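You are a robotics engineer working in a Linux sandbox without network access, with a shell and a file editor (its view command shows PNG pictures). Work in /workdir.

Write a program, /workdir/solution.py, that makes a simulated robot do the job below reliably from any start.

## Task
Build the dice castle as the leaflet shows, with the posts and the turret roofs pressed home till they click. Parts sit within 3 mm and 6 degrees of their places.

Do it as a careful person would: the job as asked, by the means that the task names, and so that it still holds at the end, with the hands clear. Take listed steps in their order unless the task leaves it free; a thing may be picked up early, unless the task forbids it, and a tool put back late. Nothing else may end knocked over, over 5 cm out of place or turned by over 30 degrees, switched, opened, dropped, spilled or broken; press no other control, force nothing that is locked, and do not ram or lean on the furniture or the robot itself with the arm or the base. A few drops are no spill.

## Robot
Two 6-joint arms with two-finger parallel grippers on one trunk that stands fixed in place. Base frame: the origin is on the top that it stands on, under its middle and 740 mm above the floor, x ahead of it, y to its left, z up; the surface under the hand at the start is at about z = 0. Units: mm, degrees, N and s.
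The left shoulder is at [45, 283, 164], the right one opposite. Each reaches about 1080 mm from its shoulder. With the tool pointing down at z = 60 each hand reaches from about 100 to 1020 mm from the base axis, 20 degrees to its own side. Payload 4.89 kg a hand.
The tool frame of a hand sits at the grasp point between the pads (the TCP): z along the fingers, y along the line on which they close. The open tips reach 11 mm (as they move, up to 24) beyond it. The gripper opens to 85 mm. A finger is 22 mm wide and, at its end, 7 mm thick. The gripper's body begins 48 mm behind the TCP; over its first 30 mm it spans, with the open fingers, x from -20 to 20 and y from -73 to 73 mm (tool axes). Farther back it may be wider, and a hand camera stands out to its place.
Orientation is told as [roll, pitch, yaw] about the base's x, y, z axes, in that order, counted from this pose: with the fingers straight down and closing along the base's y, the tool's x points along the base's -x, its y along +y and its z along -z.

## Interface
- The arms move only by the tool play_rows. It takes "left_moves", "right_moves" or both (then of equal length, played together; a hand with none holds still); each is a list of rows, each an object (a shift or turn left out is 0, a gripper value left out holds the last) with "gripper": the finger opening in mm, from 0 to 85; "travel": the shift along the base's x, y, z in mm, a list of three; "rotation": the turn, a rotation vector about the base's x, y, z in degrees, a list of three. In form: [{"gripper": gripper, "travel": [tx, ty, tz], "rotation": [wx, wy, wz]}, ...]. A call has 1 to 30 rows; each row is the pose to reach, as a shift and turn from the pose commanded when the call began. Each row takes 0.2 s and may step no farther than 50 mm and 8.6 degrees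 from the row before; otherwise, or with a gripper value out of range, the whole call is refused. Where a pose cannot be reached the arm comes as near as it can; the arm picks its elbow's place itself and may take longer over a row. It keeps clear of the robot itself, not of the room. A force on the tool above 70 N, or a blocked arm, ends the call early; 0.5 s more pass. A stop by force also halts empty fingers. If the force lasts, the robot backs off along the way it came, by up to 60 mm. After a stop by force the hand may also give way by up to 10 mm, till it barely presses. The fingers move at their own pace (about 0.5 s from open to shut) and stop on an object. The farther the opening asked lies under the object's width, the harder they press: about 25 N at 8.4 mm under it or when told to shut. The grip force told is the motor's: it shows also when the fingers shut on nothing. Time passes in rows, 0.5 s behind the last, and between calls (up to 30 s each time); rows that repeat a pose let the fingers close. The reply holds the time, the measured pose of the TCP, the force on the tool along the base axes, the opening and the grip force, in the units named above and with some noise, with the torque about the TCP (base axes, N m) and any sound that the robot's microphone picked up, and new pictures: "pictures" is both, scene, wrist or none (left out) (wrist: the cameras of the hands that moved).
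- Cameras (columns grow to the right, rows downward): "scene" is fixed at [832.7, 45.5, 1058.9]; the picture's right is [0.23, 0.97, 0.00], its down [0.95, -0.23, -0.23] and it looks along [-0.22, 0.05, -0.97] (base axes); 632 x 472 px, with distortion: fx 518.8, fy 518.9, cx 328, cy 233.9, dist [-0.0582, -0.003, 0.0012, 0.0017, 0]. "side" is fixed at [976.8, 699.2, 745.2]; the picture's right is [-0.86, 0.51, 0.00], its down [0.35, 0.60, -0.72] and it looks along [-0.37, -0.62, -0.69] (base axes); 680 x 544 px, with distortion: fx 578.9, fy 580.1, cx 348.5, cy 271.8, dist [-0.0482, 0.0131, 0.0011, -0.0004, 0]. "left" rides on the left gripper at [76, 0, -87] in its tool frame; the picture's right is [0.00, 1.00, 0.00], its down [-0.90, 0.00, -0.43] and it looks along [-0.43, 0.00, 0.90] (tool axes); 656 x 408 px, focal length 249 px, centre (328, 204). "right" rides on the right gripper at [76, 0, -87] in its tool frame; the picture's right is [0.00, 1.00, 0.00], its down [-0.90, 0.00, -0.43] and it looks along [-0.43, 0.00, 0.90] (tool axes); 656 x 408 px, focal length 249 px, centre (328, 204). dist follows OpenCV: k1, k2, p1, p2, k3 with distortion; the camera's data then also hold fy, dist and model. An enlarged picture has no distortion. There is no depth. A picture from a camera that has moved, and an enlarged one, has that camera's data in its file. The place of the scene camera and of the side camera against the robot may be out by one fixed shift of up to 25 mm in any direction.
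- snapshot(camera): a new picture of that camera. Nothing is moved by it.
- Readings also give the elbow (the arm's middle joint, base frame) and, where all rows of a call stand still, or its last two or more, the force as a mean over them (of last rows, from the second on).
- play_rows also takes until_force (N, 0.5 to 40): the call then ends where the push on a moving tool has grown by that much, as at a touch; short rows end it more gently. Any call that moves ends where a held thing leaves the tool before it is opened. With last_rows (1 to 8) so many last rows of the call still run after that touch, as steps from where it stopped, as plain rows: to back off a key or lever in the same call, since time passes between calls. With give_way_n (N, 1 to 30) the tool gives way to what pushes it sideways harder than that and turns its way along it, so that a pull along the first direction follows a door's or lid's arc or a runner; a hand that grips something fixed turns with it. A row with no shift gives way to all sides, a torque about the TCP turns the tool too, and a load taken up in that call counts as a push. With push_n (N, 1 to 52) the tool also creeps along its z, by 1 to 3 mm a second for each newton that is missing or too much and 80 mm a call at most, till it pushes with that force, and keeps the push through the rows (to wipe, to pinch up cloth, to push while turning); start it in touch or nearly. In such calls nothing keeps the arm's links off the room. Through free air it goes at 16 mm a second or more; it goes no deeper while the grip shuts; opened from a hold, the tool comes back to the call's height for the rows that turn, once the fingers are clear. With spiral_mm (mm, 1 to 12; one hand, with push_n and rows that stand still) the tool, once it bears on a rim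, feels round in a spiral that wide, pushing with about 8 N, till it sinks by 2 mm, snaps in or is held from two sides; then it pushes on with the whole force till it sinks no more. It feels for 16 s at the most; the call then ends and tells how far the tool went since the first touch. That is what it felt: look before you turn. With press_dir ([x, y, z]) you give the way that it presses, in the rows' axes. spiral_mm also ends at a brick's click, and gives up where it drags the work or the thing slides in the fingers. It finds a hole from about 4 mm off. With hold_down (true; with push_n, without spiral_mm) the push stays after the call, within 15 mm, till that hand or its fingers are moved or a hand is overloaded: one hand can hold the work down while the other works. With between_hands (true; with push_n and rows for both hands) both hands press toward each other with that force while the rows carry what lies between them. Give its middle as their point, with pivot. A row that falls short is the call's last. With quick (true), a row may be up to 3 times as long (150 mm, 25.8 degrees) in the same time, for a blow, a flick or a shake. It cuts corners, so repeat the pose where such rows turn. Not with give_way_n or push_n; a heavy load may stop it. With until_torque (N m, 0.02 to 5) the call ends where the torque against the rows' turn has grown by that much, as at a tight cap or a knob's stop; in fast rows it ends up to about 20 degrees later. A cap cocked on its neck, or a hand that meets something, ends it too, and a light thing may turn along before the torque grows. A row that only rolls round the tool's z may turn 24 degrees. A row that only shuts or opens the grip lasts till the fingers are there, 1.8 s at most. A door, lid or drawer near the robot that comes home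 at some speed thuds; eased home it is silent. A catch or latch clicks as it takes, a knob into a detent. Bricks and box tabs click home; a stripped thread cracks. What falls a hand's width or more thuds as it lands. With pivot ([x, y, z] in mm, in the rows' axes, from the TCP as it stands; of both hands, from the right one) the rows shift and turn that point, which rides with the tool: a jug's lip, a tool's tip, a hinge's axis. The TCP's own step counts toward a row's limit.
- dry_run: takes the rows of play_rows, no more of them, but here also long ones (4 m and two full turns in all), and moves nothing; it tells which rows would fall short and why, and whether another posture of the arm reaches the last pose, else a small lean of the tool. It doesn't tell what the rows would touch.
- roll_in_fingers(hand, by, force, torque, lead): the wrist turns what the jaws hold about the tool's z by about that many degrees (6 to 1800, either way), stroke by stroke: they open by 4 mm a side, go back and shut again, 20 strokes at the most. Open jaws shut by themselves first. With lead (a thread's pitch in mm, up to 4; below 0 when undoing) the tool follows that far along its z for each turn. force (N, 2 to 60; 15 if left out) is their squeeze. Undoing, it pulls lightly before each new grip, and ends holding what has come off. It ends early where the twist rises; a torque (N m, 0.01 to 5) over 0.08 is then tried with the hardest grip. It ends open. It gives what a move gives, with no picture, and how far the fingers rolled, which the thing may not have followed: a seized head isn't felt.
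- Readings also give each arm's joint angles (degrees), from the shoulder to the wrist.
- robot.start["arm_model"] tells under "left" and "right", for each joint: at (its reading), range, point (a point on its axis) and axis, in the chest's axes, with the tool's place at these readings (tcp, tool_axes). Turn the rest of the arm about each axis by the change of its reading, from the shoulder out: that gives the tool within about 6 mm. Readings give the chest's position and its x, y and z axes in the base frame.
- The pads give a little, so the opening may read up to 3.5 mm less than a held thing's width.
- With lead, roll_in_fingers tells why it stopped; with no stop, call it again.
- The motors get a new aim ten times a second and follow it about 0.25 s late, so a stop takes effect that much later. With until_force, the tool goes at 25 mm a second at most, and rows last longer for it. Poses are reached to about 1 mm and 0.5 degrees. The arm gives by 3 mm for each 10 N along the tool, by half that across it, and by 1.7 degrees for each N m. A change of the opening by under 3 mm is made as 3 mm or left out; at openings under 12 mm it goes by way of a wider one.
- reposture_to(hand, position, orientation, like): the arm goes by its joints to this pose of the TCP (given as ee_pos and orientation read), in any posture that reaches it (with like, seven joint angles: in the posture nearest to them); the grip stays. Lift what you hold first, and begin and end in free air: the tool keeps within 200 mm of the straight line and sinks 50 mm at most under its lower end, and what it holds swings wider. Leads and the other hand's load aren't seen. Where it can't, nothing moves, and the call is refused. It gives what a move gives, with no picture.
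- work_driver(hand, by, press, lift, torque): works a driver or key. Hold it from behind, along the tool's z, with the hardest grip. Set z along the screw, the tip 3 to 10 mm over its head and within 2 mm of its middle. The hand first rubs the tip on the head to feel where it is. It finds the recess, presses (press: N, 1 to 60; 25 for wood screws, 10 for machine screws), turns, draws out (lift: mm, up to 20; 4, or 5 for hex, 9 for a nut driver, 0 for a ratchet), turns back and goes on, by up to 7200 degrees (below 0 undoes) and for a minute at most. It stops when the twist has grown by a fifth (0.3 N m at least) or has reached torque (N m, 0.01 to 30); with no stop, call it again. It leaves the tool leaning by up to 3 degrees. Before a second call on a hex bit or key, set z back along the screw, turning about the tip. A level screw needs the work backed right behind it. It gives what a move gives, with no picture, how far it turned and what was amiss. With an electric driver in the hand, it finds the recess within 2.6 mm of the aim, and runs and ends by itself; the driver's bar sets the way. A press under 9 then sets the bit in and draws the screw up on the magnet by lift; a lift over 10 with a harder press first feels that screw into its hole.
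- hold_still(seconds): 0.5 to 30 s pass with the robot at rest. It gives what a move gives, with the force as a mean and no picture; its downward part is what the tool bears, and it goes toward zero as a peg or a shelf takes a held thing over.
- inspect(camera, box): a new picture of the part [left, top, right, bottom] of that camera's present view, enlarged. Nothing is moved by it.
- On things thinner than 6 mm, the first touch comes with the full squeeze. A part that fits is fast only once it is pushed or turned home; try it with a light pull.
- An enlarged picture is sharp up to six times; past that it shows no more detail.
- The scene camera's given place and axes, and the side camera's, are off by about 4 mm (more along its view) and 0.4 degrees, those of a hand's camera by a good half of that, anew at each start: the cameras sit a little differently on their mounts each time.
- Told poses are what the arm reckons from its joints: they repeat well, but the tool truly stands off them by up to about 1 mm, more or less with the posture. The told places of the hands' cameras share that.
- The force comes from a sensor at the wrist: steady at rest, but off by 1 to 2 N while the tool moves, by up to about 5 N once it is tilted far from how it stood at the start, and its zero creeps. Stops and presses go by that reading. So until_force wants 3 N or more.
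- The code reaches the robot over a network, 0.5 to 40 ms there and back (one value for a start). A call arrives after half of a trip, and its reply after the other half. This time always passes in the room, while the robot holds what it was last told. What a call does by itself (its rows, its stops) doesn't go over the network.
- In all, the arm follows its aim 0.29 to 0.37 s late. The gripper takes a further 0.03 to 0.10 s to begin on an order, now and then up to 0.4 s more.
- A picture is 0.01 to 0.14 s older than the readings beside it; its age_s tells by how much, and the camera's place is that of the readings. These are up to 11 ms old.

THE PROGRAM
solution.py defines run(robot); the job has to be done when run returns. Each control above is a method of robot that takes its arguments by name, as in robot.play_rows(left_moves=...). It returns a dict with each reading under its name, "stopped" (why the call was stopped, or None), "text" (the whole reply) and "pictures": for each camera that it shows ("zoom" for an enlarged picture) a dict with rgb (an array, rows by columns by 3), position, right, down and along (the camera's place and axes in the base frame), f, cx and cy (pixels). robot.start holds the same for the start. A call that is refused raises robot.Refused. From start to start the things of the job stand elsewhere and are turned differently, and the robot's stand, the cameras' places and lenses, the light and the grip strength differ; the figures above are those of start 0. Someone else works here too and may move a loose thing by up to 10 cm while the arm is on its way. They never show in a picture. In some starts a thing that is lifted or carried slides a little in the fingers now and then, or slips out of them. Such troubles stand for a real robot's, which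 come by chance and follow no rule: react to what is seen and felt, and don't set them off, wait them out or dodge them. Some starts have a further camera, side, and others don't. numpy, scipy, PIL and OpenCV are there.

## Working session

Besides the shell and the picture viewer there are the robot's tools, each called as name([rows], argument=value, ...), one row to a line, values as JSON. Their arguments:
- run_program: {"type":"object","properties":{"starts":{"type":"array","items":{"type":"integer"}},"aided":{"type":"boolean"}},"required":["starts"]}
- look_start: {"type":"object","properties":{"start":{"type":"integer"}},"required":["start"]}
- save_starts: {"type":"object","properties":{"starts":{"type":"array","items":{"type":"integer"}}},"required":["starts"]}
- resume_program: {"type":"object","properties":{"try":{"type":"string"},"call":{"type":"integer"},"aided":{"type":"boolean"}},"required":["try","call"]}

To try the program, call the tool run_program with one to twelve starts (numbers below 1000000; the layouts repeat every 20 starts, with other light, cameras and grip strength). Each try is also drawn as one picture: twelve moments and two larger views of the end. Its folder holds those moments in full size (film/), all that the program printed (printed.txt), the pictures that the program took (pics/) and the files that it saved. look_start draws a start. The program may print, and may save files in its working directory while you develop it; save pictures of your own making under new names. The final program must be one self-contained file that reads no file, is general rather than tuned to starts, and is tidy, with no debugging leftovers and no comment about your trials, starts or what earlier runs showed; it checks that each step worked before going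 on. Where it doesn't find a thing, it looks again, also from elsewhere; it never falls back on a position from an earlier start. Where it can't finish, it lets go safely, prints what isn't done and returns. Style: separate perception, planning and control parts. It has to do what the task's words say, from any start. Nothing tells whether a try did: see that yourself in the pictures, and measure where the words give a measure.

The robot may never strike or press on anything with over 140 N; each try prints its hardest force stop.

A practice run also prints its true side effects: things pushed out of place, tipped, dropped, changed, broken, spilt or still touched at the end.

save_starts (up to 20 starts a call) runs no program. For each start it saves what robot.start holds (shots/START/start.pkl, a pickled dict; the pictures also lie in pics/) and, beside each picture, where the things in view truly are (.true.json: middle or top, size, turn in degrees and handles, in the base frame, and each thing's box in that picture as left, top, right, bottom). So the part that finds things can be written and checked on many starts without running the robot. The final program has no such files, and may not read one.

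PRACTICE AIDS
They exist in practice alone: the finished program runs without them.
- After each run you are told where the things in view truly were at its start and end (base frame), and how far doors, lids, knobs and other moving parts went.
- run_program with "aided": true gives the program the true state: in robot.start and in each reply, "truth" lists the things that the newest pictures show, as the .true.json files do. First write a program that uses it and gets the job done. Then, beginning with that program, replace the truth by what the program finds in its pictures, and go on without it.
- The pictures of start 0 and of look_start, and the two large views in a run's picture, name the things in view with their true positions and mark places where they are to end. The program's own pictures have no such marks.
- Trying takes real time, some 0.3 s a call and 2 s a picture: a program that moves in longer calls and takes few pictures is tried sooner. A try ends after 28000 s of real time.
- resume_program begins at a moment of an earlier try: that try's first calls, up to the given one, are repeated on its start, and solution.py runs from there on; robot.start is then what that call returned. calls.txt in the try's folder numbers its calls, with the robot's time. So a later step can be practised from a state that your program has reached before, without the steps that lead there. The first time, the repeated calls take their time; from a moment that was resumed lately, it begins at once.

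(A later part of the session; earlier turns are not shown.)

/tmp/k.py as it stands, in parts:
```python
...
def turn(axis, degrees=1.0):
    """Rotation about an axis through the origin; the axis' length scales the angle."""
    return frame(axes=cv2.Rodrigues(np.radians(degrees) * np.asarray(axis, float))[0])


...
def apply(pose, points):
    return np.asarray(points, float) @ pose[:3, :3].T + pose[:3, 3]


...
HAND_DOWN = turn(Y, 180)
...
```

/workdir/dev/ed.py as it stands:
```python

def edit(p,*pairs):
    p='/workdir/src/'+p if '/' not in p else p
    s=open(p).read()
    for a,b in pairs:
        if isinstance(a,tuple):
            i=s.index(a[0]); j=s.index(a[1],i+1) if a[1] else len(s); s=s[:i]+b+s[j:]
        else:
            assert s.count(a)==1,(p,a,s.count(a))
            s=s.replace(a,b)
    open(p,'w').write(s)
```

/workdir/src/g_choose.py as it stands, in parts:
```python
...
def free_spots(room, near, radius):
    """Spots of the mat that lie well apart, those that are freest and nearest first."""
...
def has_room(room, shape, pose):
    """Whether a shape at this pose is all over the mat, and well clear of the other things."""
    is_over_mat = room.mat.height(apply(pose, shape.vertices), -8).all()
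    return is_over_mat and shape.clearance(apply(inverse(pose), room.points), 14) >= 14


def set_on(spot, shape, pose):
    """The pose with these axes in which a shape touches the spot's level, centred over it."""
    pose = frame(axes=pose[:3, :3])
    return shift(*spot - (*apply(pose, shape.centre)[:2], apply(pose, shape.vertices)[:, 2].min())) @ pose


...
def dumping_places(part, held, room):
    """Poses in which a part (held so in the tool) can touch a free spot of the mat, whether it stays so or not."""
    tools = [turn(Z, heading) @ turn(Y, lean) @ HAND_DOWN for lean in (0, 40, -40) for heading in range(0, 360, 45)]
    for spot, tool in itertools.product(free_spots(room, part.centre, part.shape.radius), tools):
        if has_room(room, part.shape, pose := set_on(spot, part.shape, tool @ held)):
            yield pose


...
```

```bash
cd /workdir; cat src/e_find.py
```

```text
# ======================================================================================
# Perception: finding things anywhere on the table
# ======================================================================================

def paint_layers(views, masks, name, corner, cell, counts, fewest=2):
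    """For a block of cells (z, y, x): how well the views whose masks show a cell agree that it has this paint."""
    sums = np.zeros((*counts, 2), np.float32)
    for view, mask in zip(views, masks):
        image = np.dstack([np.log(view.paint(name) + 0.2) * mask, mask])
        for level, layer in enumerate(sums):
            layer += cv2.warpPerspective(image, view.homography(corner + Z * level * cell, cell), counts[:0:-1],
                                         flags=cv2.INTER_LINEAR | cv2.WARP_INVERSE_MAP)
    agreement = np.exp(sums[..., 0] / np.maximum(sums[..., 1], 1e-3)) - 0.2
    return np.where(sums[..., 1] > fewest - 0.5, agreement, np.float32(0.25))


class Mat(collections.namedtuple("Mat", "pose half")):
    """The mat's middle and axes (y along its longer side), and half its size."""

    def height(self, points, border=5):
        """The height of what lies under points: the mat, taken a border wider, or the table."""
        return MAT_THICKNESS * np.all(np.abs(apply(inverse(self.pose), points)[..., :2]) < self.half + border, axis=-1)

    def spot(self, x, y, z=0.0):
        """A point given in shares of the half size from the middle, and a height above the mat."""
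        return apply(self.pose, (*(self.half * (x, y)), z))


def find_mat(views):
    """The mat, or None if it isn't seen."""
    corner, cell = np.array([100, -900, MAT_THICKNESS]), 3
    seen = np.any([paint_layers([view], [view.open_pixels], "mat", corner, cell, (1, 600, 350), 1)[0] > 0.6
                   for view in views], axis=0)
    labels, count = ndimage.label(ndimage.binary_closing(ndimage.binary_opening(seen, iterations=4), iterations=6))
    if count == 0:
        return None
    rows, columns = np.nonzero(labels == np.argmax(np.bincount(labels.ravel())[1:]) + 1)
    middle, size, angle = cv2.minAreaRect(np.float32(np.column_stack([columns, rows]) * cell + corner[:2]))
    if size[0] > size[1]:
        size, angle = size[::-1], angle + 90
    return Mat(shift(*middle, MAT_THICKNESS) @ turn(Z, (angle + 90) % 180 - 90), np.array(size) / 2)


def find_leaflet(view):
    """The pose of the leaflet, whose board leans back toward the robot; None if it isn't seen well."""
    across, up = np.meshgrid(np.linspace(-0.5, 0.5, 10), np.linspace(0, 1, 8))
    rim = (np.abs(across) == 0.5) | (up % 1 == 0)
    inside = on_leaflet(across.ravel() * (LEAFLET_WIDTH - 24), up.ravel() * (LEAFLET_LENGTH - 24) + 12)
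    outside = on_leaflet(across[rim] * (LEAFLET_WIDTH + 50), up[rim] * (LEAFLET_LENGTH + 50) - 25)
    image = (cv2.blur(view.paint("paper"), (5, 5)) - 0.4) * view.open_pixels

    def merits(places):
        axes = Rotation.from_euler("z", places[:, 2:], degrees=True).as_matrix()
        pixels = [view.project(np.einsum("nij,pj->npi", axes, points) + places[:, None] * (1, 1, 0))
                  for points in (inside, outside)]
        return np.subtract(*(np.sum(sample(image, spots) * view.contains(spots), axis=1) for spots in pixels))

    dice, fits = np.random.default_rng(0), []
    for heading in (-40, -20, 0, 20, 40):
        places = dice.uniform((200, -400, heading - 10), (600, 500, heading + 10), (2000, 3))
        for size in (25, 12, 6, 3):
            places = np.repeat(places[np.argsort(-merits(places))[:10]], 40, axis=0)
            places += dice.normal(size=places.shape) * size * (1, 1, 0.25)
        x, y, heading = places[np.argmax(merits(places))]
        guess = shift(x, y) @ turn(Z, heading)
        fits.append(Fit([(LEAFLET.shape, guess)], spread((12, 12, 3), (0.2, 0.2, 2.5)), [view]))
    best = max(fits, key=lambda fit: fit.support ** 2 * sum(matches.count for matches in fit.matches))
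    return levelled(best.pose, 0) if best.support > 0.7 else None


@functools.lru_cache(maxsize=None)
def probes(shape, gap):
    """Points that should show each of a shape's paints, and points round it that don't: (paint, points, weight)."""
    dice = np.random.default_rng(0)
    groups = []
    for paint in sorted({solid.paint for solid in shape.solids}):
        skin = Shape([solid for solid in shape.solids if solid.paint == paint], skin_step=shape.skin_step).skin
        groups.append((paint, dice.permutation(skin)[:60], np.sqrt(len(skin))))
    total = sum(weight for _, _, weight in groups)
    around = dice.uniform(shape.low - 2 * gap, shape.high + 2 * gap, (4000, 3))
    around = around[np.abs(shape.depth(around) - 1.3 * gap) < 0.4 * gap][:60]
    main = max(groups, key=lambda group: group[2])[0]
    return [(paint, points, weight / total) for paint, points, weight in groups] + [(main, around, -0.6)]


class Sighting:
    """A thing that may be there (with its holder, if it stands in one), and the pixels for and against it."""

    def __init__(self, thing, shape, views, fit=None):
        self.thing, self.shape = thing, shape
        self.quality, self.support = (fit.quality, fit.support) if fit else (1.0, 0.0)
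        self.stands = shape is not thing.shape
        self.patches = []
        for view in views:
            outlines = [view.outline(solid, thing.pose) for solid in shape.solids]
            corners = np.vstack(outlines)
            low = np.clip(corners.min(axis=0, initial=1e4), 0, view.size).astype(int)
            high = np.clip(corners.max(axis=0, initial=0) + 2, low, view.size).astype(int)
            window = np.s_[low[1]:high[1], low[0]:high[0]]
            masks = collections.defaultdict(lambda: np.zeros((high - low)[::-1], np.uint8))
            for solid, outline in zip(shape.solids, outlines):
                if len(outline) and np.all(high > low):
                    cv2.fillConvexPoly(masks[solid.paint], np.int32(16 * (outline - low)), 1, shift=4)
            votes = [np.where(mask, view.paint(paint, window) - 0.4, -1) for paint, mask in masks.items()]
            votes = np.max(votes, axis=0) if votes else np.zeros((high - low)[::-1])
            self.patches.append((window, votes > -1, np.where(votes > -1, votes, 0)))

    def weigh(self, unexplained):
        """Sums up the evidence in pixels that nothing else explains; returns it per pixel covered."""
        gain = area = 0.0
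        for (window, covers, votes), mask in zip(self.patches, unexplained):
            gain += np.sum(votes * mask[window])
            area += np.sum(covers * (0.3 + 0.7 * mask[window]))
        self.worth = gain * self.quality
        return gain / max(area, 50)

    def claim(self, unexplained):
        for (window, _, votes), mask in zip(self.patches, unexplained):
            mask[window][votes > 0] = 0


# A way to lie: the turn, the shape (with its holder, if it stands in one), and the heights of its lowest point.
Rest = collections.namedtuple("Rest", "pose shape floors")


def usual_rests(kind):
    is_on_mat = lambda shape: shape is not kind.shape or kind in (BASE, STAND)
    return [Rest(pose, shape, (MAT_THICKNESS,) * 2 if is_on_mat(shape) else (0, MAT_THICKNESS))
            for pose, shape in kind.rests]


def laid_out_rests(kind):
    """Things that only fall over by mishap stand in their holders."""
    return usual_rests(kind)[-1:] if kind.is_slender else usual_rests(kind)


def odd_rests(kind):
    """A thing that has dropped may also lie on top of others, or lean on them in any way."""
    downs = [bearing(azimuth, elevation) for elevation in range(-90, 91, 18)
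             for azimuth in np.arange(0, 360 / kind.turns, 18 / max(np.cos(np.radians(elevation)), 0.01))]
    raised = [Rest(pose, shape, floors) for pose, shape in kind.rests if shape is kind.shape
              for floors in ((6, 16), (16, 26))]
    return usual_rests(kind) + raised + [Rest(align(down, -Z), kind.shape, (0, 12)) for down in downs]


class Search:
    """Finds things by their paints in a block of space that several views show, then by their edges."""

    def __init__(self, views, mat, low, high, known=(), cell=3.0):
        self.views, self.mat, self.known, self.cell = views, mat, list(known), cell
        self.corner, self.far_corner = np.array(low, float), np.array(high, float)
        self.counts = tuple(int(count) for count in ((np.array(high) - low) / cell + 1)[::-1])
        self.volumes, self.masks = {}, [view.open_pixels.copy() for view in views]
        for thing in self.known:
            Sighting(thing, thing.shape, views).claim(self.masks)

    def volume(self, paint):
        if paint not in self.volumes:
            self.volumes[paint] = paint_layers(self.views, self.masks, paint, self.corner, self.cell, self.counts)
            for thing in self.known:
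                self._erase(thing, self.volumes[paint])
        return self.volumes[paint]

    def _erase(self, thing, volume):
        corners = self._cells(apply(thing.pose, thing.shape.vertices))
        low = np.clip(corners.min(axis=0) - 2, 0, self.counts).astype(int)
        high = np.clip(corners.max(axis=0) + 3, 0, self.counts).astype(int)
        for level in range(low[0], high[0]):
            cells = np.mgrid[level:level + 1, low[1]:high[1], low[2]:high[2]].reshape(3, -1).T
            points = apply(inverse(thing.pose), self.corner + cells[:, ::-1] * self.cell)
            volume[tuple(cells[thing.shape.depth(points) < 2.5].T)] = 0

    def _cells(self, points):
        return ((points - self.corner) / self.cell)[..., ::-1]

    def scores(self, shape, poses):
        total = 0
        for paint, points, weight in probes(shape, 2 * self.cell):
            cells = self._cells(np.einsum("nij,pj->npi", poses[:, :3, :3], points) + poses[:, None, :3, 3])
            values = ndimage.map_coordinates(self.volume(paint), np.moveaxis(cells, -1, 0), order=1)
            total = total + weight * values.mean(axis=1)
        return total

    def _guesses(self, kind, rests):
        """(score, pose, rest) where the paints match best, for each way that the thing may rest."""
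        guesses = []
        for rest in rests:
            span = 360 / kind.turns if abs(rest.pose[2, 2]) > 0.99 else 360
            corners = apply(rest.pose, rest.shape.vertices)
            steps = max(1, int(np.radians(span) * np.ptp(corners[:, :2], axis=0).max() / (4 * self.cell)))
            for heading in np.arange(steps) * span / steps:
                pose = shift(z=np.mean(rest.floors) - corners[:, 2].min()) @ turn(Z, heading) @ rest.pose
                places = self._best_places(kind.shape, pose, rest.floors[0] > 0)
                if len(places):
                    poses = np.array([shift(*place) @ pose for place in places])
                    guesses += [(score, pose, rest) for score, pose in zip(self.scores(kind.shape, poses), poses)]
        return sorted(guesses, key=lambda guess: -guess[0])

    def _best_places(self, shape, pose, on_mat):
        levels, rows, columns = self.counts
        total = np.zeros((rows, columns), np.float32)
        for paint, points, weight in probes(shape, 2 * self.cell):
            cells = np.rint((apply(pose, points[:30]) - Z * self.corner[2]) / self.cell).astype(int)
            for x, y, z in cells[(cells[:, 2] >= 0) & (cells[:, 2] < levels)]:
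                part = self.volume(paint)[z, max(y, 0):rows + min(y, 0), max(x, 0):columns + min(x, 0)]
                top, left = max(-y, 0), max(-x, 0)
                total[top:top + part.shape[0], left:left + part.shape[1]] += np.float32(weight / len(cells)) * part
        peaks = np.argwhere((total > 0.15) & (total == cv2.dilate(total, np.ones((7, 7)))))
        peaks = peaks[np.argsort(-total[tuple(peaks.T)])]
        places = self.corner + np.column_stack([peaks[:, ::-1], np.zeros(len(peaks))]) * self.cell
        centres = places + apply(pose, shape.centre)
        margins = np.minimum(centres - self.corner, self.far_corner - centres)[:, :2].min(axis=1)
        return places[(margins > 0.7 * min(shape.radius, 50)) & (self.mat.height(centres) >= on_mat)][:10, :2]

    def _climb(self, kind, pose, rest):
        """Improves a pose by random trials that keep it at its rest's height."""
        dice, stands = np.random.default_rng(0), rest.shape is not kind.shape
        freedom = np.array([1, 1, 0, 0.1, 0.1, 1] if stands else [1, 1, 0.5, 0.5, 0.5, 1])
        for size in self.cell * np.array([1, 0.8, 0.6, 0.4]):
            steps = dice.normal(size=(60, 6)) * size * freedom
            steps[0] = 0
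            poses = np.tile(pose, (len(steps), 1, 1))
            poses[:, :3, :3] = Rotation.from_rotvec(steps[:, 3:] / kind.shape.radius).as_matrix() @ pose[:3, :3]
            poses[:, :3, 3] = apply(pose, kind.shape.centre) + steps[:, :3] - poses[:, :3, :3] @ kind.shape.centre
            if not stands:
                lowest = (poses[:, 2, :3] @ kind.shape.vertices.T).min(axis=1) + poses[:, 2, 3]
                poses[:, 2, 3] += np.clip(lowest, *rest.floors) - lowest
            pose = poses[np.argmax(self.scores(kind.shape, poses))]
        return pose

    def _places(self, kind, rests, count):
        """For each of the most promising places, some unlike guesses (pose, rest) for each way to rest."""
        places = []
        for score, pose, rest in self._guesses(kind, rests)[:3000]:
            centre = apply(pose, kind.shape.centre)
            near = [place for place in places if np.hypot(*(place[0] - centre)[:2]) < min(kind.shape.radius, 30)]
            if not near and len(places) < count and (not places or score > 0.35 * places[0][1]):
                places.append((centre, score, [(pose, rest)]))
            elif near and score > 0.5 * near[0][1] and len(near[0][2]) < 50:
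                rivals = [other for other, other_rest in near[0][2] if other_rest is rest]
                if len(rivals) < 4 and not any(alike(kind, pose, other, 1000, 35) for other in rivals):
                    near[0][2].append((pose, rest))
        return [guesses for _, _, guesses in places]

    def _sightings(self, kind, guesses):
        """Fits those guesses at a place whose outlines agree best with the views."""
        rough = [Sighting(Thing(kind, self._climb(kind, pose, rest)), rest.shape, self.views) for pose, rest in guesses]
        rough = sorted((guess for guess in rough if guess.weigh(self.masks) > 0), key=lambda guess: -guess.worth)
        for guess in rough[:8]:
            if guess.worth > 0.5 * rough[0].worth:
                pose, per_mm = guess.thing.pose, np.degrees(1 / guess.shape.radius)
                rounds = [((3, 3, 0.6), (1.2, 1.2, 4 * per_mm))] if guess.stands else [
                    ((4.5, 4.5, 2), np.array([1.5, 1.5, 6]) * per_mm), (2, 2.5 * per_mm)]
                for mm, degrees in rounds:
                    fit = Fit([(guess.shape, pose)], spread(mm, degrees), self.views, self.known, (1, 0.3, 0), most=60)
                    pose = fit.pose
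                if fit.support > 0.35:
                    yield Sighting(Thing(kind, pose), guess.shape, self.views, fit)

    def find(self, wanted, rests_of=usual_rests):
        """Sightings of up to so many things of each kind: those that explain most of what the views show."""
        pool, unexplained = [], [mask.copy() for mask in self.masks]
        for kind in wanted:
            similar = sum(count for other, count in wanted.items() if other.paint == kind.paint)
            for guesses in self._places(kind, rests_of(kind), similar + 4):
                pool += self._sightings(kind, guesses)
        places = []
        while pool := sorted((one for one in pool if one.weigh(unexplained) * one.support > 0.06),
                             key=lambda one: one.worth):
            best = pool[-1]
            best.claim(unexplained)
            rivals = [one for one in pool if overlap(best.thing, one.thing)]
            places.append({one.thing.kind: one for one in rivals})
            pool = [one for one in pool if one not in rivals]
        # Parts that look alike are told apart best all together, since it is known how many there are of each.
        kinds = list(collections.Counter(wanted).elements())
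        worth = np.array([[place[kind].worth if kind in place else 0 for place in places] for kind in kinds])
        return [places[j][kinds[i]] for i, j in zip(*linear_sum_assignment(worth, maximize=True)) if worth[i, j] > 0]

    def find_one(self, kind):
        """A thing resting in a usual way, if that explains the views well, else in any way; or None."""
        found = self.find({kind: 1})
        if not found or found[0].support < 0.7:
            found = self.find({kind: 1}, odd_rests)
        if found and kind is POST and not found[0].stands:
            if is_end_for_end(found[0].thing.pose, self.views, self.known):
                found[0].thing.pose = found[0].thing.pose @ POST_FLIP
        return found[0] if found else None


def is_end_for_end(pose, views, others):
    """Whether close views show a post's foot where its pin is thought to be."""
    body, foot, pin, *ribs = POST.shape.solids
    ends, shaft = Shape([foot, pin]), (Shape([body, *ribs]), pose)
    as_thought, flipped = (Fit([(ends, guess)], spread(0.4, 0.2), views, [shaft, *others], (1, 0))
                           for guess in (pose, pose @ POST_FLIP))
    return flipped.support > as_thought.support + 0.1


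def overlap(a, b):
    """Whether two sightings claim the same space."""
    if np.linalg.norm(a.centre - b.centre) > a.shape.radius + b.shape.radius:
        return False
    return any(np.mean(one.shape.depth(apply(inverse(one.pose) @ two.pose, two.shape.skin[::5])) < 2.5) > 0.2
               for one, two in ((a, b), (b, a)))


def alike(kind, a, b, mm, degrees):
    """Whether two poses put a thing of this kind in about the same place, seen through its symmetries."""
    centres = apply(a, kind.shape.centre), apply(b, kind.shape.centre)
    return np.linalg.norm(centres[0] - centres[1]) < mm and gap_between(nearest_twin(kind, a, b), b)[1] < degrees


def nearest_twin(kind, pose, other):
    """Of the poses that look the same as this one, the one that is turned least from the other."""
    return max((pose @ symmetry for symmetry in kind.symmetries), key=lambda twin: np.sum(twin[:3, :3] * other[:3, :3]))


def twist_between(start, end, pivot):
    motion = end @ inverse(start)
    return np.concatenate([apply(motion, pivot) - pivot, turn_between(start, end)])


def levelled(pose, height):
    """A standing thing's pose, set upright at that height."""
    return shift(*pose[:2, 3], height) @ frame(axes=(align(pose[:3, 2], Z) @ pose)[:3, :3])


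def calibrate(views, thing, mounts):
    """Refines the hand cameras' mounts, and the pose of a thing on the mat, so that all views of it agree."""
    seen = []
    for view in views:
        fit = Fit([thing], spread(4, 1.2), [view])
        if fit.support > 0.5:
            noise = fit.covariance + spread(0.3, 0.05) ** 2
            seen.append((view, inverse(view.camera) @ fit.pose, np.linalg.inv(np.linalg.cholesky(noise))))
    standing = levelled(thing.pose, MAT_THICKNESS - thing.shape.low[2])
    scales = np.array([(20, 20, 0.5, 0.1, 0.1, 5)] + [(2.5, 2.5, 2.5, 0.3, 0.3, 0.3)] * len(mounts))

    def corrected(values):
        steps = values.reshape(-1, 6) * scales
        return (nudged(standing, steps[0], thing.centre),
                {side: mounts[side] @ nudged(np.eye(4), step, np.zeros(3)) for side, step in zip(mounts, steps[1:])})

    def misses(values):
        pose, cameras = corrected(values)
        return np.concatenate([values] + [
            weight @ twist_between(pose, view.tool @ cameras[view.side] @ local, thing.centre)
            for view, local, weight in seen])

    return corrected(least_squares(misses, np.zeros(scales.size), loss="soft_l1", f_scale=2).x)
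```

```bash
cd /workdir; cat /tmp/q3.py; cat dev/drop.py; cat dev/drops.txt; cat dev/mk.sh dev/build.sh dev/r2.py; cat dev/trace.py
```

```text
import os; os.environ['OPENBLAS_NUM_THREADS']='1'
exec(open('/tmp/k.py').read())
import glob
rng=np.random.default_rng(int(sys.argv[1]))
runs=[f for f in sorted(glob.glob('/workdir/runs/03[5-8]_start*')) if os.path.exists(f+'/state_17.pkl')]
t0=time.time()
while time.time()-t0<200:
    f=runs[rng.integers(len(runs))]; n=int(rng.choice([0,1,2,3,4,5,6,7,8,9,10,11,12,16]))
    B=state(f,n); sc=B.scene; step=STEPS[n]; k=step.kind
    th=[t for t in sc.loose if t.kind is k][0]; sc.loose.remove(th)
    S,T=B.fetcher._meetings(th,step)
    for _ in range(60):
        side=('left','right')[rng.integers(2)]; r=T.best(side,int(rng.integers(len(holds(k)))))
        if r and r.cost<8: break
    else: continue
    arm=B.crew.arms[side]; rob=B.crew.link.robot
    try:
        B.crew.park_both(); arm.grip(r.hold.width); arm.load=Thing(k,inverse(r.hold.tool))
        B.crew.travel(arm,shift(z=step.travel+LIFT)@r.pose@r.hold.tool)
    except Setback as e: print('setup',e); continue
    flip=k is POST and rng.random()<.7
    if flip: arm.load.pose=arm.load.pose@POST_FLIP
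    B.fetcher.origins=[]; t=time.time()
    try: B.fetcher.put_aside(arm); L=sc.loose[-1]; res=f'ok tilt {angle_between(L.pose[:3,2],Z):.0f} at {np.round(L.centre)}'
    except Setback as e: res='FAIL '+str(e)
    nxt=''
    if res[:2]=='ok': L.examined=True; nxt=tell(B.fetcher.plan(L,step))
    print(f[-7:],n,k.name,'flip'*flip,lean(r),'w',r.hold.width,res,'%.0fs'%(time.time()-t),nxt,flush=True)

# ---- dev: deliberate drops, to practise the recoveries ----
_dice=np.random.default_rng(int(os.getcwd().split('start')[-1].split('_')[0]) if 'start' in os.getcwd() else 0)
_TODO=set()
for _group,_count in eval(open('/workdir/dev/drops.txt').read()): _TODO|=set(int(i) for i in _dice.permutation(_group)[:_count])
_ROWS=[None]
_otake=Fetcher.take
def _take(self,reach,thing):
    arm=_otake(self,reach,thing); n=len(self.crew.scene.castle)-1
    if n in _TODO: _TODO.discard(n); _ROWS[0]=int(_dice.integers(3,15))
    return arm
Fetcher.take=_take
_oplay=Arm.play
def _play(self,poses,opening=None,**o):
    if _ROWS[0] is None or not self.load or o: return _oplay(self,poses,opening,**o)
    if len(poses)<_ROWS[0]:
        _ROWS[0]-=len(poses); return _oplay(self,poses,opening,**o)
    n,_ROWS[0]=_ROWS[0],None; origin=self.pose
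    rows=[{"travel":(p[:3,3]-origin[:3,3]).tolist(),"rotation":turn_between(origin,p).tolist()} for p in poses[:n]]
    rows[max(n-3,0)]["gripper"]=float(min(85,self.reading("width")+9))
    self.link.call("play_rows",**{f"{self.side}_moves":rows+rows[-1:]*2})
    log('DROP',self.load.kind.name,describe(self.carried.pose))
    self.link.call("hold_still",seconds=1.0)
    self.link.call("play_rows",**{f"{self.side}_moves":[{"gripper":float(min(85,self.reading("width")+12))}]*3})
    self.grip(0)
    raise Setback('drop did not work')
Arm.play=_play
[([1,2,3,4],2),([5,6,7,8],2),([0,9,10,11],1),([12,13,14,15],1),([16,17],1)]
cd /workdir; cat src/*.py dev/hooks.py "$@" > solution.py; python3 -m py_compile solution.py && rm -rf __pycache__
cd /workdir; (cat src/*.py; sed "s#open('log.txt','a')#sys.stdout#" dev/hooks.py; cat dev/data.py dev/dbg2.py) > /tmp/k.py

_print=print
_SET=[]
_B=[None]
def print(*a,**k):
    if 'file' in k: return _print(*a,**k)
    log('PRINT',*a)
    if str(a[0]).startswith('Setback'):
        _SET.append(f'{len(_B[0].scene.castle)-1 if _B[0].scene else "S"}:'+a[0][9:].replace('the ','').replace(" isn't where it was",' lost')[:50])
        log('   at',' < '.join(f.name for f in traceback.extract_tb(sys.exc_info()[2])[::-1]))
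_omount=Builder.mount
def _mount(self,attempt,step):
    if attempt: save_state(self,f'{len(self.scene.castle)-1}a{attempt}')
    _omount(self,attempt,step)
Builder.mount=_mount
_oplan=Fetcher.plan
def _plan(self,thing,step):
    p=_oplan(self,thing,step)
    lean=lambda r: f"{r.side[0]}{angle_between((r.pose@r.hold.tool)[:3,2],-Z):.0f}"
    log('  plan',thing.kind.name,describe(thing.pose),truth_near(thing),f"{p.cost:.1f} {lean(p.take)}w{p.take.hold.width}{'>>' if p.give else '_' if p.stopover is not None else '>'}{lean(p.leave)}" if p else 'NONE')
    return p
Fetcher.plan=_plan
_ofo=Search.find_one
def _find_one(self,kind):
    t=time.time(); s=_ofo(self,kind)
    log('  search',kind.name,len(self.views),'views ->',s and f"{describe(s.thing.pose)} tilt {angle_between(s.thing.pose[:3,2],Z):.0f} s{s.support:.2f} {truth_near(s.thing)}",f'({time.time()-t:.0f}s)')
    if _SET:
        _PIC[0]+=1; dump((self.views,self.corner,self.far_corner,self.cell,self.known,self.mat,{kind:1},_TRUTH[0]),f'search{_PIC[0]:03d}.pkl'); log('   saved search',_PIC[0])
    return s
Search.find_one=_find_one
def run(robot):
    B,resumed=builder_for(robot); _B[0]=B
    try:
        if not resumed:
            B.persist(lambda attempt: B.surveyor.first_survey()); save_state(B,0)
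        for step in B.steps_left:
            n=len(B.scene.castle)-1
            if n>=int(open('/workdir/dev/upto.txt').read()): return _print('stopped at',n,_SET)
            log('STEP',n,step.kind.name)
            B.persist(B.mount,step); B.persist(B.secure)
            log('  ',truth_near(B.scene.castle[-1]),'clicks',B.crew.link.clicks)
            save_state(B,n+1)
        B.fitter.silent=0; B.persist(B.secure); B.persist(B.clear_hands)
        _print('BUILT clicks',B.crew.link.clicks,_SET)
    except Setback:
        B.give_up(); _print('GAVE UP',_SET)
    except Exception:
        log(traceback.format_exc()); _print('CRASH',traceback.format_exc()[-300:],_SET)

# ---- dev tracing: logs calls, fits and truth; saves states for resume_program ----
import traceback
exec(open('/workdir/dev/dbg2.py').read().split('def survey_views')[0])
_N=[0]; _PIC=[0]; _TRUTH=[None]; _ON=[True]
NAMES={'dice ramp':'ramp','battlement ring':'ring','corner post':'post','turret roof':'roof'}
_ocall=Link.call
def _call(self,name,**a):
    _N[0]+=1
    try: r=_ocall(self,name,**a)
    except Setback as e:
        log('REFUSED',name,e); raise
    if r.get('truth'): _TRUTH[0]=r['truth']
    if name!='inspect':
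        side='left' if 'left_moves' in a else 'right'
        opts={k:v for k,v in a.items() if not k.endswith('_moves')}
        extra=[l for l in r['text'].split('\n') if not l.startswith(('left_','right_','t:','chest','left joints','right joints')) and l.strip()]
        if opts or extra:
            log(f"  #{_N[0]} t{r.get('t')} {side[0]} {opts} pos{r.get(side+'_ee_pos')} F{r.get(side+'_wrist_force')} w{r.get(side+'_width')}",' / '.join(extra).replace('the force on the tool changed by as much as was asked','TOUCH').split('; the commanded pose')[0][:260],r.get('sound',r.get('sounds','')))
    return r
Link.call=_call
_ofit=Fit.__init__
def _fit(self,group,unc,views,others=(),*a,**k):
    _ofit(self,group,unc,views,others,*a,**k)
    who=sys._getframe(1).f_code.co_name
    if who in('_sightings','find_leaflet','calibrate','_place_leaflet') or not _ON[0]: return
    g=[tuple(m) for m in group]; shape=g[0][0]
    name=next((v.name for v in _NAMED.values() if isinstance(v,Kind) and (v.shape is shape or v.rests[-1][1] is shape)),'?')
    c=apply(self.pose,shape.centre); tw=twist_between(g[0][1],self.pose,apply(g[0][1],shape.centre))
    if name=='base' and len(views)==1 and unc[0,0]<1.5: 
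        log(f"    own sup{self.support:.2f} d{np.round(tw,1)}"); return
    _PIC[0]+=1
    sd=np.sqrt(np.diag(self.covariance))
    log(f"   fit{_PIC[0]} {who} {name} v{len(views)} sup{self.support:.2f} d{np.round(tw,1)} sd{np.round(sd,1)}")
    if len(views)<=3:
        moved=[(s,self.motion@p) for s,p in g]
        ims=[overlay(v,moved+[tuple(o) for o in others if np.linalg.norm(apply(tuple(o)[1],tuple(o)[0].centre)-c)<130]) for v in views]
        cv2.imwrite(f'fit{_PIC[0]:03d}.jpg',np.hstack(ims),[1,80])
Fit.__init__=_fit
def save_state(B,label):
    dump((B,_N[0],{k:v for k,v in B.crew.link.readings.items() if k not in('pictures','truth')},B.crew.link.clicks),f'state_{label}.pkl'); log(f'STATE {label} call {_N[0]} t {B.crew.link.readings["t"]}')
def builder_for(robot):
    if robot.start['t']>0:
        B,n,*more=load(open('/workdir/dev/resume.txt').read().strip(),Link(robot)); _N[0]=n
        B.crew.link.clicks=more[1] if more else B.scene.clicks_due
        B.fitter.__dict__.setdefault('silent',0)
        return B,True
    return Builder(robot),False
def truth_near(thing):
    c=[t for t in _TRUTH[0] or [] if NAMES.get(t['name'],t['name'])==thing.kind.name]
    if not c: return None
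    t=min(c,key=lambda t:np.linalg.norm(t['centre']-thing.centre))
    return f"truth-model {np.round(t['centre']-thing.centre,1)} tilt {t.get('tilt')} turn {t.get('turn')}"
np.set_printoptions(suppress=True,linewidth=200)
```

```bash
cd /workdir; cat > /tmp/ed1.py <<'EOF'
exec(open('/workdir/dev/ed.py').read())
edit('g_choose.py',
('''    """Poses in which a part (held so in the tool) can touch a free spot of the mat, whether it stays so or not."""
    tools = [turn(Z, heading) @ turn(Y, lean) @ HAND_DOWN for lean in (0, 40, -40) for heading in range(0, 360, 45)]
    for spot, tool in itertools.product(free_spots(room, part.centre, part.shape.radius), tools):
        if has_room(room, part.shape, pose := set_on(spot, part.shape, tool @ held)):
            yield pose
''','''    """Poses in which a part (held so in the tool) touches a free spot of the mat; those that it sinks least from first."""
    shape, spots = part.shape, free_spots(room, part.centre, part.shape.radius)
    leant = [set_on(np.zeros(3), shape, turn(Y, lean) @ HAND_DOWN @ held) for lean in (0, 40, -40, 60, -60, 75, -75)]
    leant.sort(key=lambda pose: apply(pose, shape.centre)[2] // 8)
    for axes, spot, heading in itertools.product(leant, spots, range(0, 360, 45)):
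        if has_room(room, shape, pose := set_on(spot, shape, turn(Z, heading) @ axes)):
            yield pose
'''))
edit('g_choose.py',('touches a free spot of the mat; those that it sinks least from first."""','touches a free spot of the mat; the lowest first."""'))
EOF
python3 /tmp/ed1.py; sh dev/build.sh; sed -e 's/n=int(rng.choice(\[0,1,2,3,4,5,6,7,8,9,10,11,12,16\]))/n=int(rng.choice([1,2,3,4]))/' /tmp/q3.py > /tmp/q4.py; (python3 /tmp/q4.py 1 > /tmp/o1.txt 2>&1 &  python3 /tmp/q4.py 2 > /tmp/o2.txt 2>&1; wait); cut -c1-150 /tmp/o1.txt /tmp/o2.txt
```

```text
start69 3 post  l15 w 16 ok tilt 75 at [ 651. -214.   28.] 1s 1.2 l45w16>l30
start66 2 post flip r45 w 16 ok tilt 95 at [ 582. -310.   19.] 3s 4.0 r65w16>r30
start68 4 post flip l45 w 16 ok tilt 95 at [678. 530.  19.] 2s 3.8 l20w16>l75
start67 2 post flip r45 w 16 ok tilt 135 at [582. 210.  53.] 7s 4.4 l0w16>>r0
start62 4 post  l15 w 16 ok tilt 55 at [ 614. -250.   47.] 1s 0.7 r40w16>r15
start73 4 post flip l45 w 16 ok tilt 95 at [647. 380.  19.] 9s 4.7 l5w16>>r0
start73 1 post flip l15 w 16 ok tilt 105 at [647. 380.  28.] 7s 4.3 l0w16>>r0
start68 3 post flip r30 w 16 ok tilt 110 at [ 583. -161.   33.] 2s 3.6 r50w16>r60
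start67 1 post flip r45 w 16 ok tilt 75 at [ 582. -231.   28.] 8s 4.3 l0w16>>r0
start74 2 post flip r15 w 16 ok tilt 125 at [ 680. -126.   45.] 7s 4.4 r5w16>>l0
start80 4 post  l15 w 16 ok tilt 55 at [ 614. -124.   47.] 2s 0.7 r40w16>r15
start62 3 post  r30 w 16 ok tilt 70 at [ 614. -250.   32.] 1s 1.0 r40w16>r30
start67 1 post  l45 w 16 ok tilt 85 at [ 582. -231.   19.] 1s 1.8 r40w16>r45
start74 4 post flip l15 w 16 ok tilt 105 at [ 680. -126.   28.] 10s 4.3 l0w16>>r0
start75 1 post flip l45 w 16 ok tilt 95 at [679. 316.  19.] 8s 5.6 l10w16>>r0
start74 4 post flip r15 w 16 ok tilt 125 at [ 680. -126.   45.] 8s 4.4 r5w16>>l0
start67 4 post  r45 w 16 ok tilt 45 at [582. 210.  55.] 1s 0.5 l30w16>l15
start67 1 post flip l0 w 16 ok tilt 120 at [ 711. -105.   41.] 1s 4.3 r60w16>r60
start73 2 post flip r15 w 16 ok tilt 125 at [582. 160.  45.] 7s 4.4 l5w16>>r0
start69 1 post flip r60 w 16 ok tilt 90 at [ 587. -182.   14.] 2s 2.7 r30w16>r60
start73 2 post flip r45 w 16 ok tilt 75 at [ 582. -279.   28.] 8s 4.2 r0w16>>l0
start73 4 post flip r30 w 16 ok tilt 110 at [582. 160.  33.] 9s 4.4 l5w16>>r0
start62 2 post flip r30 w 16 ok tilt 110 at [ 614. -250.   33.] 7s 4.4 r10w16>>l0
start68 4 post flip l45 w 16 ok tilt 135 at [678. 530.  53.] 8s 4.5 l0w16>>r15
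start64 1 post flip l45 w 16 ok tilt 135 at [ 645. -188.   53.] 8s 4.4 r0w16>>l0
start65 2 post flip l0 w 16 ok tilt 105 at [677. 380.  28.] 6s 4.3 l0w16>>r0
start64 2 post flip r45 w 16 ok tilt 135 at [ 645. -188.   53.] 8s 4.4 l0w16>>r0
start75 3 post flip r30 w 16 ok tilt 110 at [ 582. -250.   33.] 1s 3.3 r50w16>r60
start64 4 post  r30 w 16 ok tilt 70 at [ 645. -188.   32.] 1s 1.1 r25w16>r45
start73 1 post  r60 w 16 ok tilt 60 at [582. 160.  42.] 1s 0.8 l30w16>l30
start70 2 post flip r30 w 16 ok tilt 110 at [ 584. -209.   33.] 1s 3.3 l35w16>l75
start64 2 post  r30 w 16 ok tilt 70 at [ 645. -188.   32.] 2s 1.1 r25w16>r45
start71 4 post flip r15 w 16 ok tilt 125 at [ 614. -313.   45.] 8s 4.4 r5w16>>l0
start65 2 post flip r45 w 16 ok tilt 95 at [ 614. -277.   19.] 8s 4.7 r5w16>>l0
start68 4 post flip l45 w 16 ok tilt 75 at [678. 530.  28.] 2s 1.5 l15w16>l60
start66 4 post flip l45 w 16 ok tilt 135 at [647. 388.  53.] 9s 4.4 l0w16>>r0
start80 2 post flip r30 w 16 ok tilt 110 at [ 614. -124.   33.] 8s 4.3 l5w16>>r0
start74 2 post flip l30 w 16 ok tilt 110 at [ 680. -126.   33.] 2s 4.4 r65w16>r45
start67 3 post flip r30 w 16 ok tilt 110 at [ 582. -231.   33.] 1s 3.3 r50w16>r60
start70 2 post flip l15 w 16 ok tilt 125 at [680. 482.  45.] 8s 4.4 l5w16>>r0
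start71 3 post flip r60 w 16 ok tilt 120 at [584. 160.  41.] 8s 4.4 l0w16>>r0
start80 4 post flip l30 w 16 ok tilt 110 at [ 614. -124.   33.] 9s 4.4 l5w16>>r0
start70 3 post flip l15 w 16 ok tilt 105 at [680. 482.  28.] 8s 4.3 l0w16>>r0
start73 1 post flip l60 w 16 ok tilt 90 at [ 711. -122.   14.] 2s 2.7 r30w16>r60
start68 4 post flip l45 w 16 ok tilt 75 at [678. 530.  28.] 2s 1.5 l15w16>l60
start68 2 post flip r15 w 16 ok tilt 105 at [ 583. -161.   28.] 6s 4.7 r30w16>>l0
start69 4 post  l60 w 16 ok tilt 90 at [ 587. -182.   14.] 2s 2.8 l30w16>l60
start68 3 post flip l30 w 16 ok tilt 110 at [ 583. -161.   33.] 1s 3.5 r35w16>r75
start64 3 post flip r30 w 16 ok tilt 110 at [ 645. -188.   33.] 9s 4.3 r5w16>>l0
start66 1 post  r30 w 16 ok tilt 70 at [ 582. -310.   32.] 1s 1.0 r40w16>r30
start67 4 post flip l30 w 16 ok tilt 110 at [ 582. -231.   33.] 2s 3.7 r65w16>r45
start69 1 post flip l45 w 16 ok tilt 95 at [ 587. -182.   19.] 2s 2.8 r35w16>r60
start75 4 post flip l60 w 16 ok tilt 120 at [ 582. -219.   41.] 9s 4.4 l0w16>>r0
start69 2 post  r15 w 16 ok tilt 60 at [ 587. -182.   42.] 1s 0.7 r30w16>r30
start74 4 post  l15 w 16 ok tilt 55 at [ 680. -126.   47.] 1s 0.6 l25w16>l30
start70 1 post flip r45 w 16 ok tilt 95 at [ 584. -209.   19.] 2s 2.9 l35w16>l60
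start69 4 post flip l45 w 16 ok tilt 95 at [ 587. -182.   19.] 1s 2.8 l35w16>l60
start66 1 post flip r30 w 16 ok tilt 110 at [ 582. -310.   33.] 6s 4.6 r25w16>>l0
start75 1 post flip r45 w 16 ok tilt 95 at [ 582. -250.   19.] 7s 6.4 r40w16>>l0
start74 2 post flip r45 w 16 ok tilt 95 at [ 680. -126.   19.] 20s 5.5 r5w16_r0
start80 4 post flip r15 w 16 ok tilt 105 at [ 614. -124.   28.] 9s 4.3 l0w16>>r0
start64 3 post flip l45 w 16 ok tilt 135 at [ 645. -188.   53.] 20s 6.5 l30w16_l15
start74 4 post flip r30 w 16 ok tilt 110 at [ 680. -126.   33.] 9s 4.3 r5w16>>l0
start70 4 post flip r30 w 16 ok tilt 110 at [711. -52.  33.] 9s 4.4 l5w16>>r0
start70 2 post flip l45 w 16 ok tilt 135 at [680. 482.  53.] 7s 4.4 l0w16>>r0
start65 2 post  r45 w 16 ok tilt 45 at [ 614. -277.   55.] 1s 0.5 l30w16>l15
start64 4 post flip r30 w 16 ok tilt 110 at [ 645. -188.   33.] 9s 4.3 r5w16>>l0
start69 3 post flip r15 w 16 ok tilt 125 at [ 587. -182.   45.] 9s 4.4 l5w16>>r0
start67 3 post flip r60 w 16 ok tilt 120 at [582. 210.  41.] 8s 4.4 l0w16>>r0
```

```bash
cd /workdir; cat dev/upto.txt; sh dev/mk.sh dev/trace.py dev/r2.py dev/drop.py
```

```text
18
```

run_program(starts=[82,84,85,86], aided=true)

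```text
start 82: the program ran to its end; ended at 3853 s after 1457 calls; force stops 0; side effects: tower roof1 on the floor; picture: runs/039_start82/film.png
truly, at the start (base frame, mm): dice ramp middle [662.0, -237.0, 26.0], turned -80.0 degrees; battlement ring middle [587.0, -93.0, 19.0], turned -93.0 degrees; gate wall middle [501.0, 175.0, 56.0], turned 90.0 degrees; plain wall middle [501.0, 275.0, 56.0], turned 90.0 degrees; window wall middle [529.0, 359.0, 62.0], turned 180.0 degrees; window wall middle [530.0, 419.0, 62.0], turned -180.0 degrees; orange baffle middle [599.0, 362.0, 27.0], turned -86.0 degrees; yellow baffle middle [631.0, 285.0, 58.0], turned 90.0 degrees; banner middle [730.0, 185.0, 44.0], turned 90.0 degrees; banner middle [730.0, 285.0, 44.0], turned 90.0 degrees; corner post middle [500.0, -95.0, 71.0], turned 90.0 degrees; corner post middle [500.0, -160.0, 71.0], turned 90.0 degrees; corner post middle [500.0, -225.0, 71.0], turned 90.0 degrees; corner post middle [500.0, -290.0, 71.0], turned 90.0 degrees; turret roof middle [740.0, -58.0, 14.0], turned -95.0 degrees; turret roof middle [715.0, -168.0, 14.0], turned -146.0 degrees
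truly, at the end (base frame, mm): dice ramp middle [584.0, 35.0, 29.0], turned 90.0 degrees; battlement ring middle [584.0, 35.0, 145.0], turned -90.0 degrees; gate wall middle [619.0, 36.0, 70.0], turned 90.0 degrees; plain wall middle [548.0, 35.0, 70.0], turned -90.0 degrees; window wall middle [584.0, -1.0, 76.0], turned -180.0 degrees; window wall middle [584.0, 71.0, 76.0], turned 180.0 degrees; orange baffle middle [603.0, 35.0, 98.0], turned 90.0 degrees; yellow baffle middle [564.0, 35.0, 109.0], turned 90.0 degrees; banner middle [731.0, 185.0, 44.0], turned 90.0 degrees; banner middle [731.0, 285.0, 44.0], turned 90.0 degrees; corner post middle [548.0, 71.0, 75.0], turned 90.0 degrees; corner post middle [620.0, 71.0, 75.0], turned 90.0 degrees; corner post middle [620.0, -1.0, 75.0], turned 90.0 degrees; corner post middle [548.0, -1.0, 75.0], turned 89.0 degrees; turret roof middle [548.0, -1.0, 167.0], turned -133.0 degrees; turret roof middle [1027.0, -190.0, -732.0], turned 148.0 degrees
GAVE UP ['2:post lost', '4:post lost', '5:plain wall lost', '5:plain wall lost', "5:plain wall doesn't come to lie as wanted", '5:plain wall lost', '5:plain wall lost', '5:plain wall lost', '5:plain wall lost', '5:plain wall lost', '5:plain wall lost', '8:window wall lost', '11:ring lost', '11:ring lost', '13:roof lost', '15:no roof is seen', '15:no roof is seen', '15:no roof is seen', '15:no roof is seen', '15:no roof is seen', '15:no roof is seen', '15:no roof is seen', '15:roof lost', '15:no roof is seen', '15:no roof is seen', '15:no roof is seen', '15:no roof is seen', '15:roof lost', '15:no roof is seen', '15:no roof is seen', '15:no roof is seen', '15:no roof is seen', '15:roof lost', '15:no roof is seen', '15:no roof is seen']

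start 84: the program ran to its end; ended at 2010 s after 850 calls; force stops 0; side effects: none; picture: runs/039_start84/film.png
truly, at the start (base frame, mm): dice ramp middle [746.0, -161.0, 26.0], turned -53.0 degrees; battlement ring middle [394.0, -247.0, 13.0], turned -4.0 degrees; gate wall middle [501.0, 175.0, 56.0], turned 90.0 degrees; plain wall middle [501.0, 275.0, 56.0], turned 90.0 degrees; window wall middle [530.0, 359.0, 62.0], turned -180.0 degrees; window wall middle [530.0, 419.0, 62.0], turned -180.0 degrees; orange baffle middle [620.0, 465.0, 20.0], turned -1.0 degrees; yellow baffle middle [631.0, 285.0, 58.0], turned 90.0 degrees; banner middle [730.0, 185.0, 44.0], turned 90.0 degrees; banner middle [730.0, 285.0, 44.0], turned 90.0 degrees; corner post middle [500.0, -95.0, 71.0], turned 90.0 degrees; corner post middle [500.0, -160.0, 71.0], turned 90.0 degrees; corner post middle [500.0, -225.0, 71.0], turned 90.0 degrees; corner post middle [500.0, -290.0, 71.0], turned 90.0 degrees; turret roof middle [443.0, -134.0, 11.0], turned 114.0 degrees; turret roof middle [492.0, -57.0, 14.0], turned -142.0 degrees
truly, at the end (base frame, mm): dice ramp middle [584.0, 35.0, 29.0], turned 90.0 degrees; battlement ring middle [583.0, 35.0, 145.0], turned -90.0 degrees; gate wall middle [619.0, 35.0, 70.0], turned 90.0 degrees; plain wall middle [548.0, 35.0, 70.0], turned 90.0 degrees; window wall middle [584.0, 71.0, 76.0], turned 180.0 degrees; window wall middle [583.0, -1.0, 76.0], turned -179.0 degrees; orange baffle middle [603.0, 35.0, 98.0], turned 90.0 degrees; yellow baffle middle [564.0, 35.0, 109.0], turned 90.0 degrees; banner middle [715.0, -12.0, 58.0], turned 90.0 degrees; banner middle [715.0, 82.0, 58.0],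 turned 90.0 degrees; corner post middle [548.0, 71.0, 75.0], turned 90.0 degrees; corner post middle [547.0, -1.0, 75.0], turned 90.0 degrees; corner post middle [619.0, 71.0, 75.0], turned 89.0 degrees; corner post middle [619.0, -1.0, 75.0], turned 89.0 degrees; turret roof middle [620.0, -1.0, 167.0], turned 68.0 degrees; turret roof middle [547.0, 71.0, 167.0], turned 147.0 degrees
BUILT clicks 8 ['1:post lost', '4:post lost', '5:plain wall lost', '6:gate wall lost', '10:yellow baffle lost', '10:yellow baffle lost', '15:roof lost', '16:banner lost']

start 85: the program ran to its end; ended at 1825 s after 702 calls; force stops 0; side effects: none; picture: runs/039_start85/film.png
truly, at the start (base frame, mm): dice ramp middle [615.0, -265.0, 26.0], turned 90.0 degrees; battlement ring middle [591.0, -165.0, 19.0], turned 17.0 degrees; gate wall middle [501.0, 175.0, 56.0], turned 90.0 degrees; plain wall middle [501.0, 275.0, 56.0], turned 90.0 degrees; window wall middle [530.0, 359.0, 62.0], turned -180.0 degrees; window wall middle [530.0, 419.0, 62.0], turned -180.0 degrees; orange baffle middle [634.0, 175.0, 46.0], turned 90.0 degrees; yellow baffle middle [631.0, 285.0, 58.0], turned 90.0 degrees; banner middle [730.0, 185.0, 44.0], turned 90.0 degrees; banner middle [730.0, 285.0, 44.0], turned 90.0 degrees; corner post middle [500.0, -95.0, 71.0], turned 90.0 degrees; corner post middle [500.0, -160.0, 71.0], turned 90.0 degrees; corner post middle [500.0, -225.0, 71.0], turned 90.0 degrees; corner post middle [500.0, -290.0, 71.0], turned 90.0 degrees; turret roof middle [708.0, -66.0, 14.0], turned -6.0 degrees; turret roof middle [410.0, -171.0, 8.0], turned -36.0 degrees
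truly, at the end (base frame, mm): dice ramp middle [620.0, 100.0, 29.0], turned 90.0 degrees; battlement ring middle [635.0, -91.0, 19.0], turned 17.0 degrees; gate wall middle [656.0, 99.0, 70.0], turned 91.0 degrees; plain wall middle [584.0, 99.0, 70.0], turned 90.0 degrees; window wall middle [601.0, 248.0, 8.0], turned -178.0 degrees; window wall middle [620.0, 63.0, 76.0], turned 180.0 degrees; orange baffle middle [665.0, 232.0, 46.0], turned 91.0 degrees; yellow baffle middle [660.0, 340.0, 58.0], turned 91.0 degrees; banner middle [761.0, 241.0, 44.0], turned 81.0 degrees; banner middle [759.0, 341.0, 44.0], turned 94.0 degrees; corner post middle [584.0, 63.0, 75.0], turned 90.0 degrees; corner post middle [584.0, 135.0, 75.0], turned 91.0 degrees; corner post middle [656.0, 63.0, 75.0], turned 89.0 degrees; corner post middle [656.0, 135.0, 75.0], turned -90.0 degrees; turret roof middle [753.0, 3.0, 14.0], turned 27.0 degrees; turret roof middle [410.0, -171.0, 8.0], turned -36.0 degrees
GAVE UP ['0:ramp lost', '1:post lost', '2:post lost', '3:post lost', '3:base lost', '5:plain wall lost', '6:gate wall lost', '6:gate wall lost', '7:window wall lost', '7:window wall lost', '8:window wall lost', '8:window wall lost', '8:window wall lost', '8:window wall lost', '8:window wall lost', '8:window wall lost', '8:window wall lost', '8:window wall lost', '8:window wall lost', '8:window wall lost', '8:window wall lost', '8:window wall lost', '8:window wall lost', '8:window wall lost', '8:window wall lost', '8:window wall lost', '8:window wall lost', '8:window wall lost', '8:window wall lost', '8:window wall lost']

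start 86: the program ran to its end; ended at 1957 s after 797 calls; force stops 0; side effects: none; picture: runs/039_start86/film.png
truly, at the start (base frame, mm): dice ramp middle [622.0, -251.0, 26.0], turned 157.0 degrees; battlement ring middle [681.0, -110.0, 19.0], turned -177.0 degrees; gate wall middle [501.0, 175.0, 56.0], turned 90.0 degrees; plain wall middle [501.0, 275.0, 56.0], turned 90.0 degrees; window wall middle [530.0, 359.0, 62.0], turned -180.0 degrees; window wall middle [530.0, 419.0, 62.0], turned -180.0 degrees; orange baffle middle [634.0, 175.0, 46.0], turned 90.0 degrees; yellow baffle middle [631.0, 285.0, 58.0], turned 90.0 degrees; banner middle [730.0, 185.0, 44.0], turned 90.0 degrees; banner middle [730.0, 285.0, 44.0], turned 90.0 degrees; corner post middle [500.0, -95.0, 71.0], turned 90.0 degrees; corner post middle [500.0, -160.0, 71.0], turned 90.0 degrees; corner post middle [500.0, -225.0, 71.0], turned 90.0 degrees; corner post middle [500.0, -290.0, 71.0], turned 90.0 degrees; turret roof middle [437.0, -195.0, 8.0], turned 11.0 degrees; turret roof middle [533.0, -231.0, 14.0], turned -108.0 degrees
truly, at the end (base frame, mm): dice ramp middle [584.0, 35.0, 29.0], turned 90.0 degrees; battlement ring middle [584.0, 36.0, 145.0], turned 180.0 degrees; gate wall middle [619.0, 36.0, 70.0], turned 90.0 degrees; plain wall middle [547.0, 35.0, 70.0], turned 90.0 degrees; window wall middle [583.0, 0.0, 76.0], turned -180.0 degrees; window wall middle [583.0, 72.0, 76.0], turned 180.0 degrees; orange baffle middle [603.0, 36.0, 98.0], turned 90.0 degrees; yellow baffle middle [564.0, 36.0, 109.0], turned 90.0 degrees; banner middle [715.0, -11.0, 58.0], turned 90.0 degrees; banner middle [715.0, 82.0, 58.0],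 turned 91.0 degrees; corner post middle [619.0, 72.0, 75.0], turned -91.0 degrees; corner post middle [547.0, 72.0, 75.0], turned 179.0 degrees; corner post middle [619.0, 0.0, 75.0], turned 89.0 degrees; corner post middle [547.0, 0.0, 75.0], turned 88.0 degrees; turret roof middle [620.0, 0.0, 167.0], turned 45.0 degrees; turret roof middle [620.0, 72.0, 167.0], turned 161.0 degrees
BUILT clicks 8 ['0:ramp lost', '2:post lost', '2:post lost', '3:post lost', '5:plain wall lost', '5:plain wall lost', '7:window wall lost', '8:window wall lost', '8:window wall lost', '14:roof lost', '17:banner lost']
```

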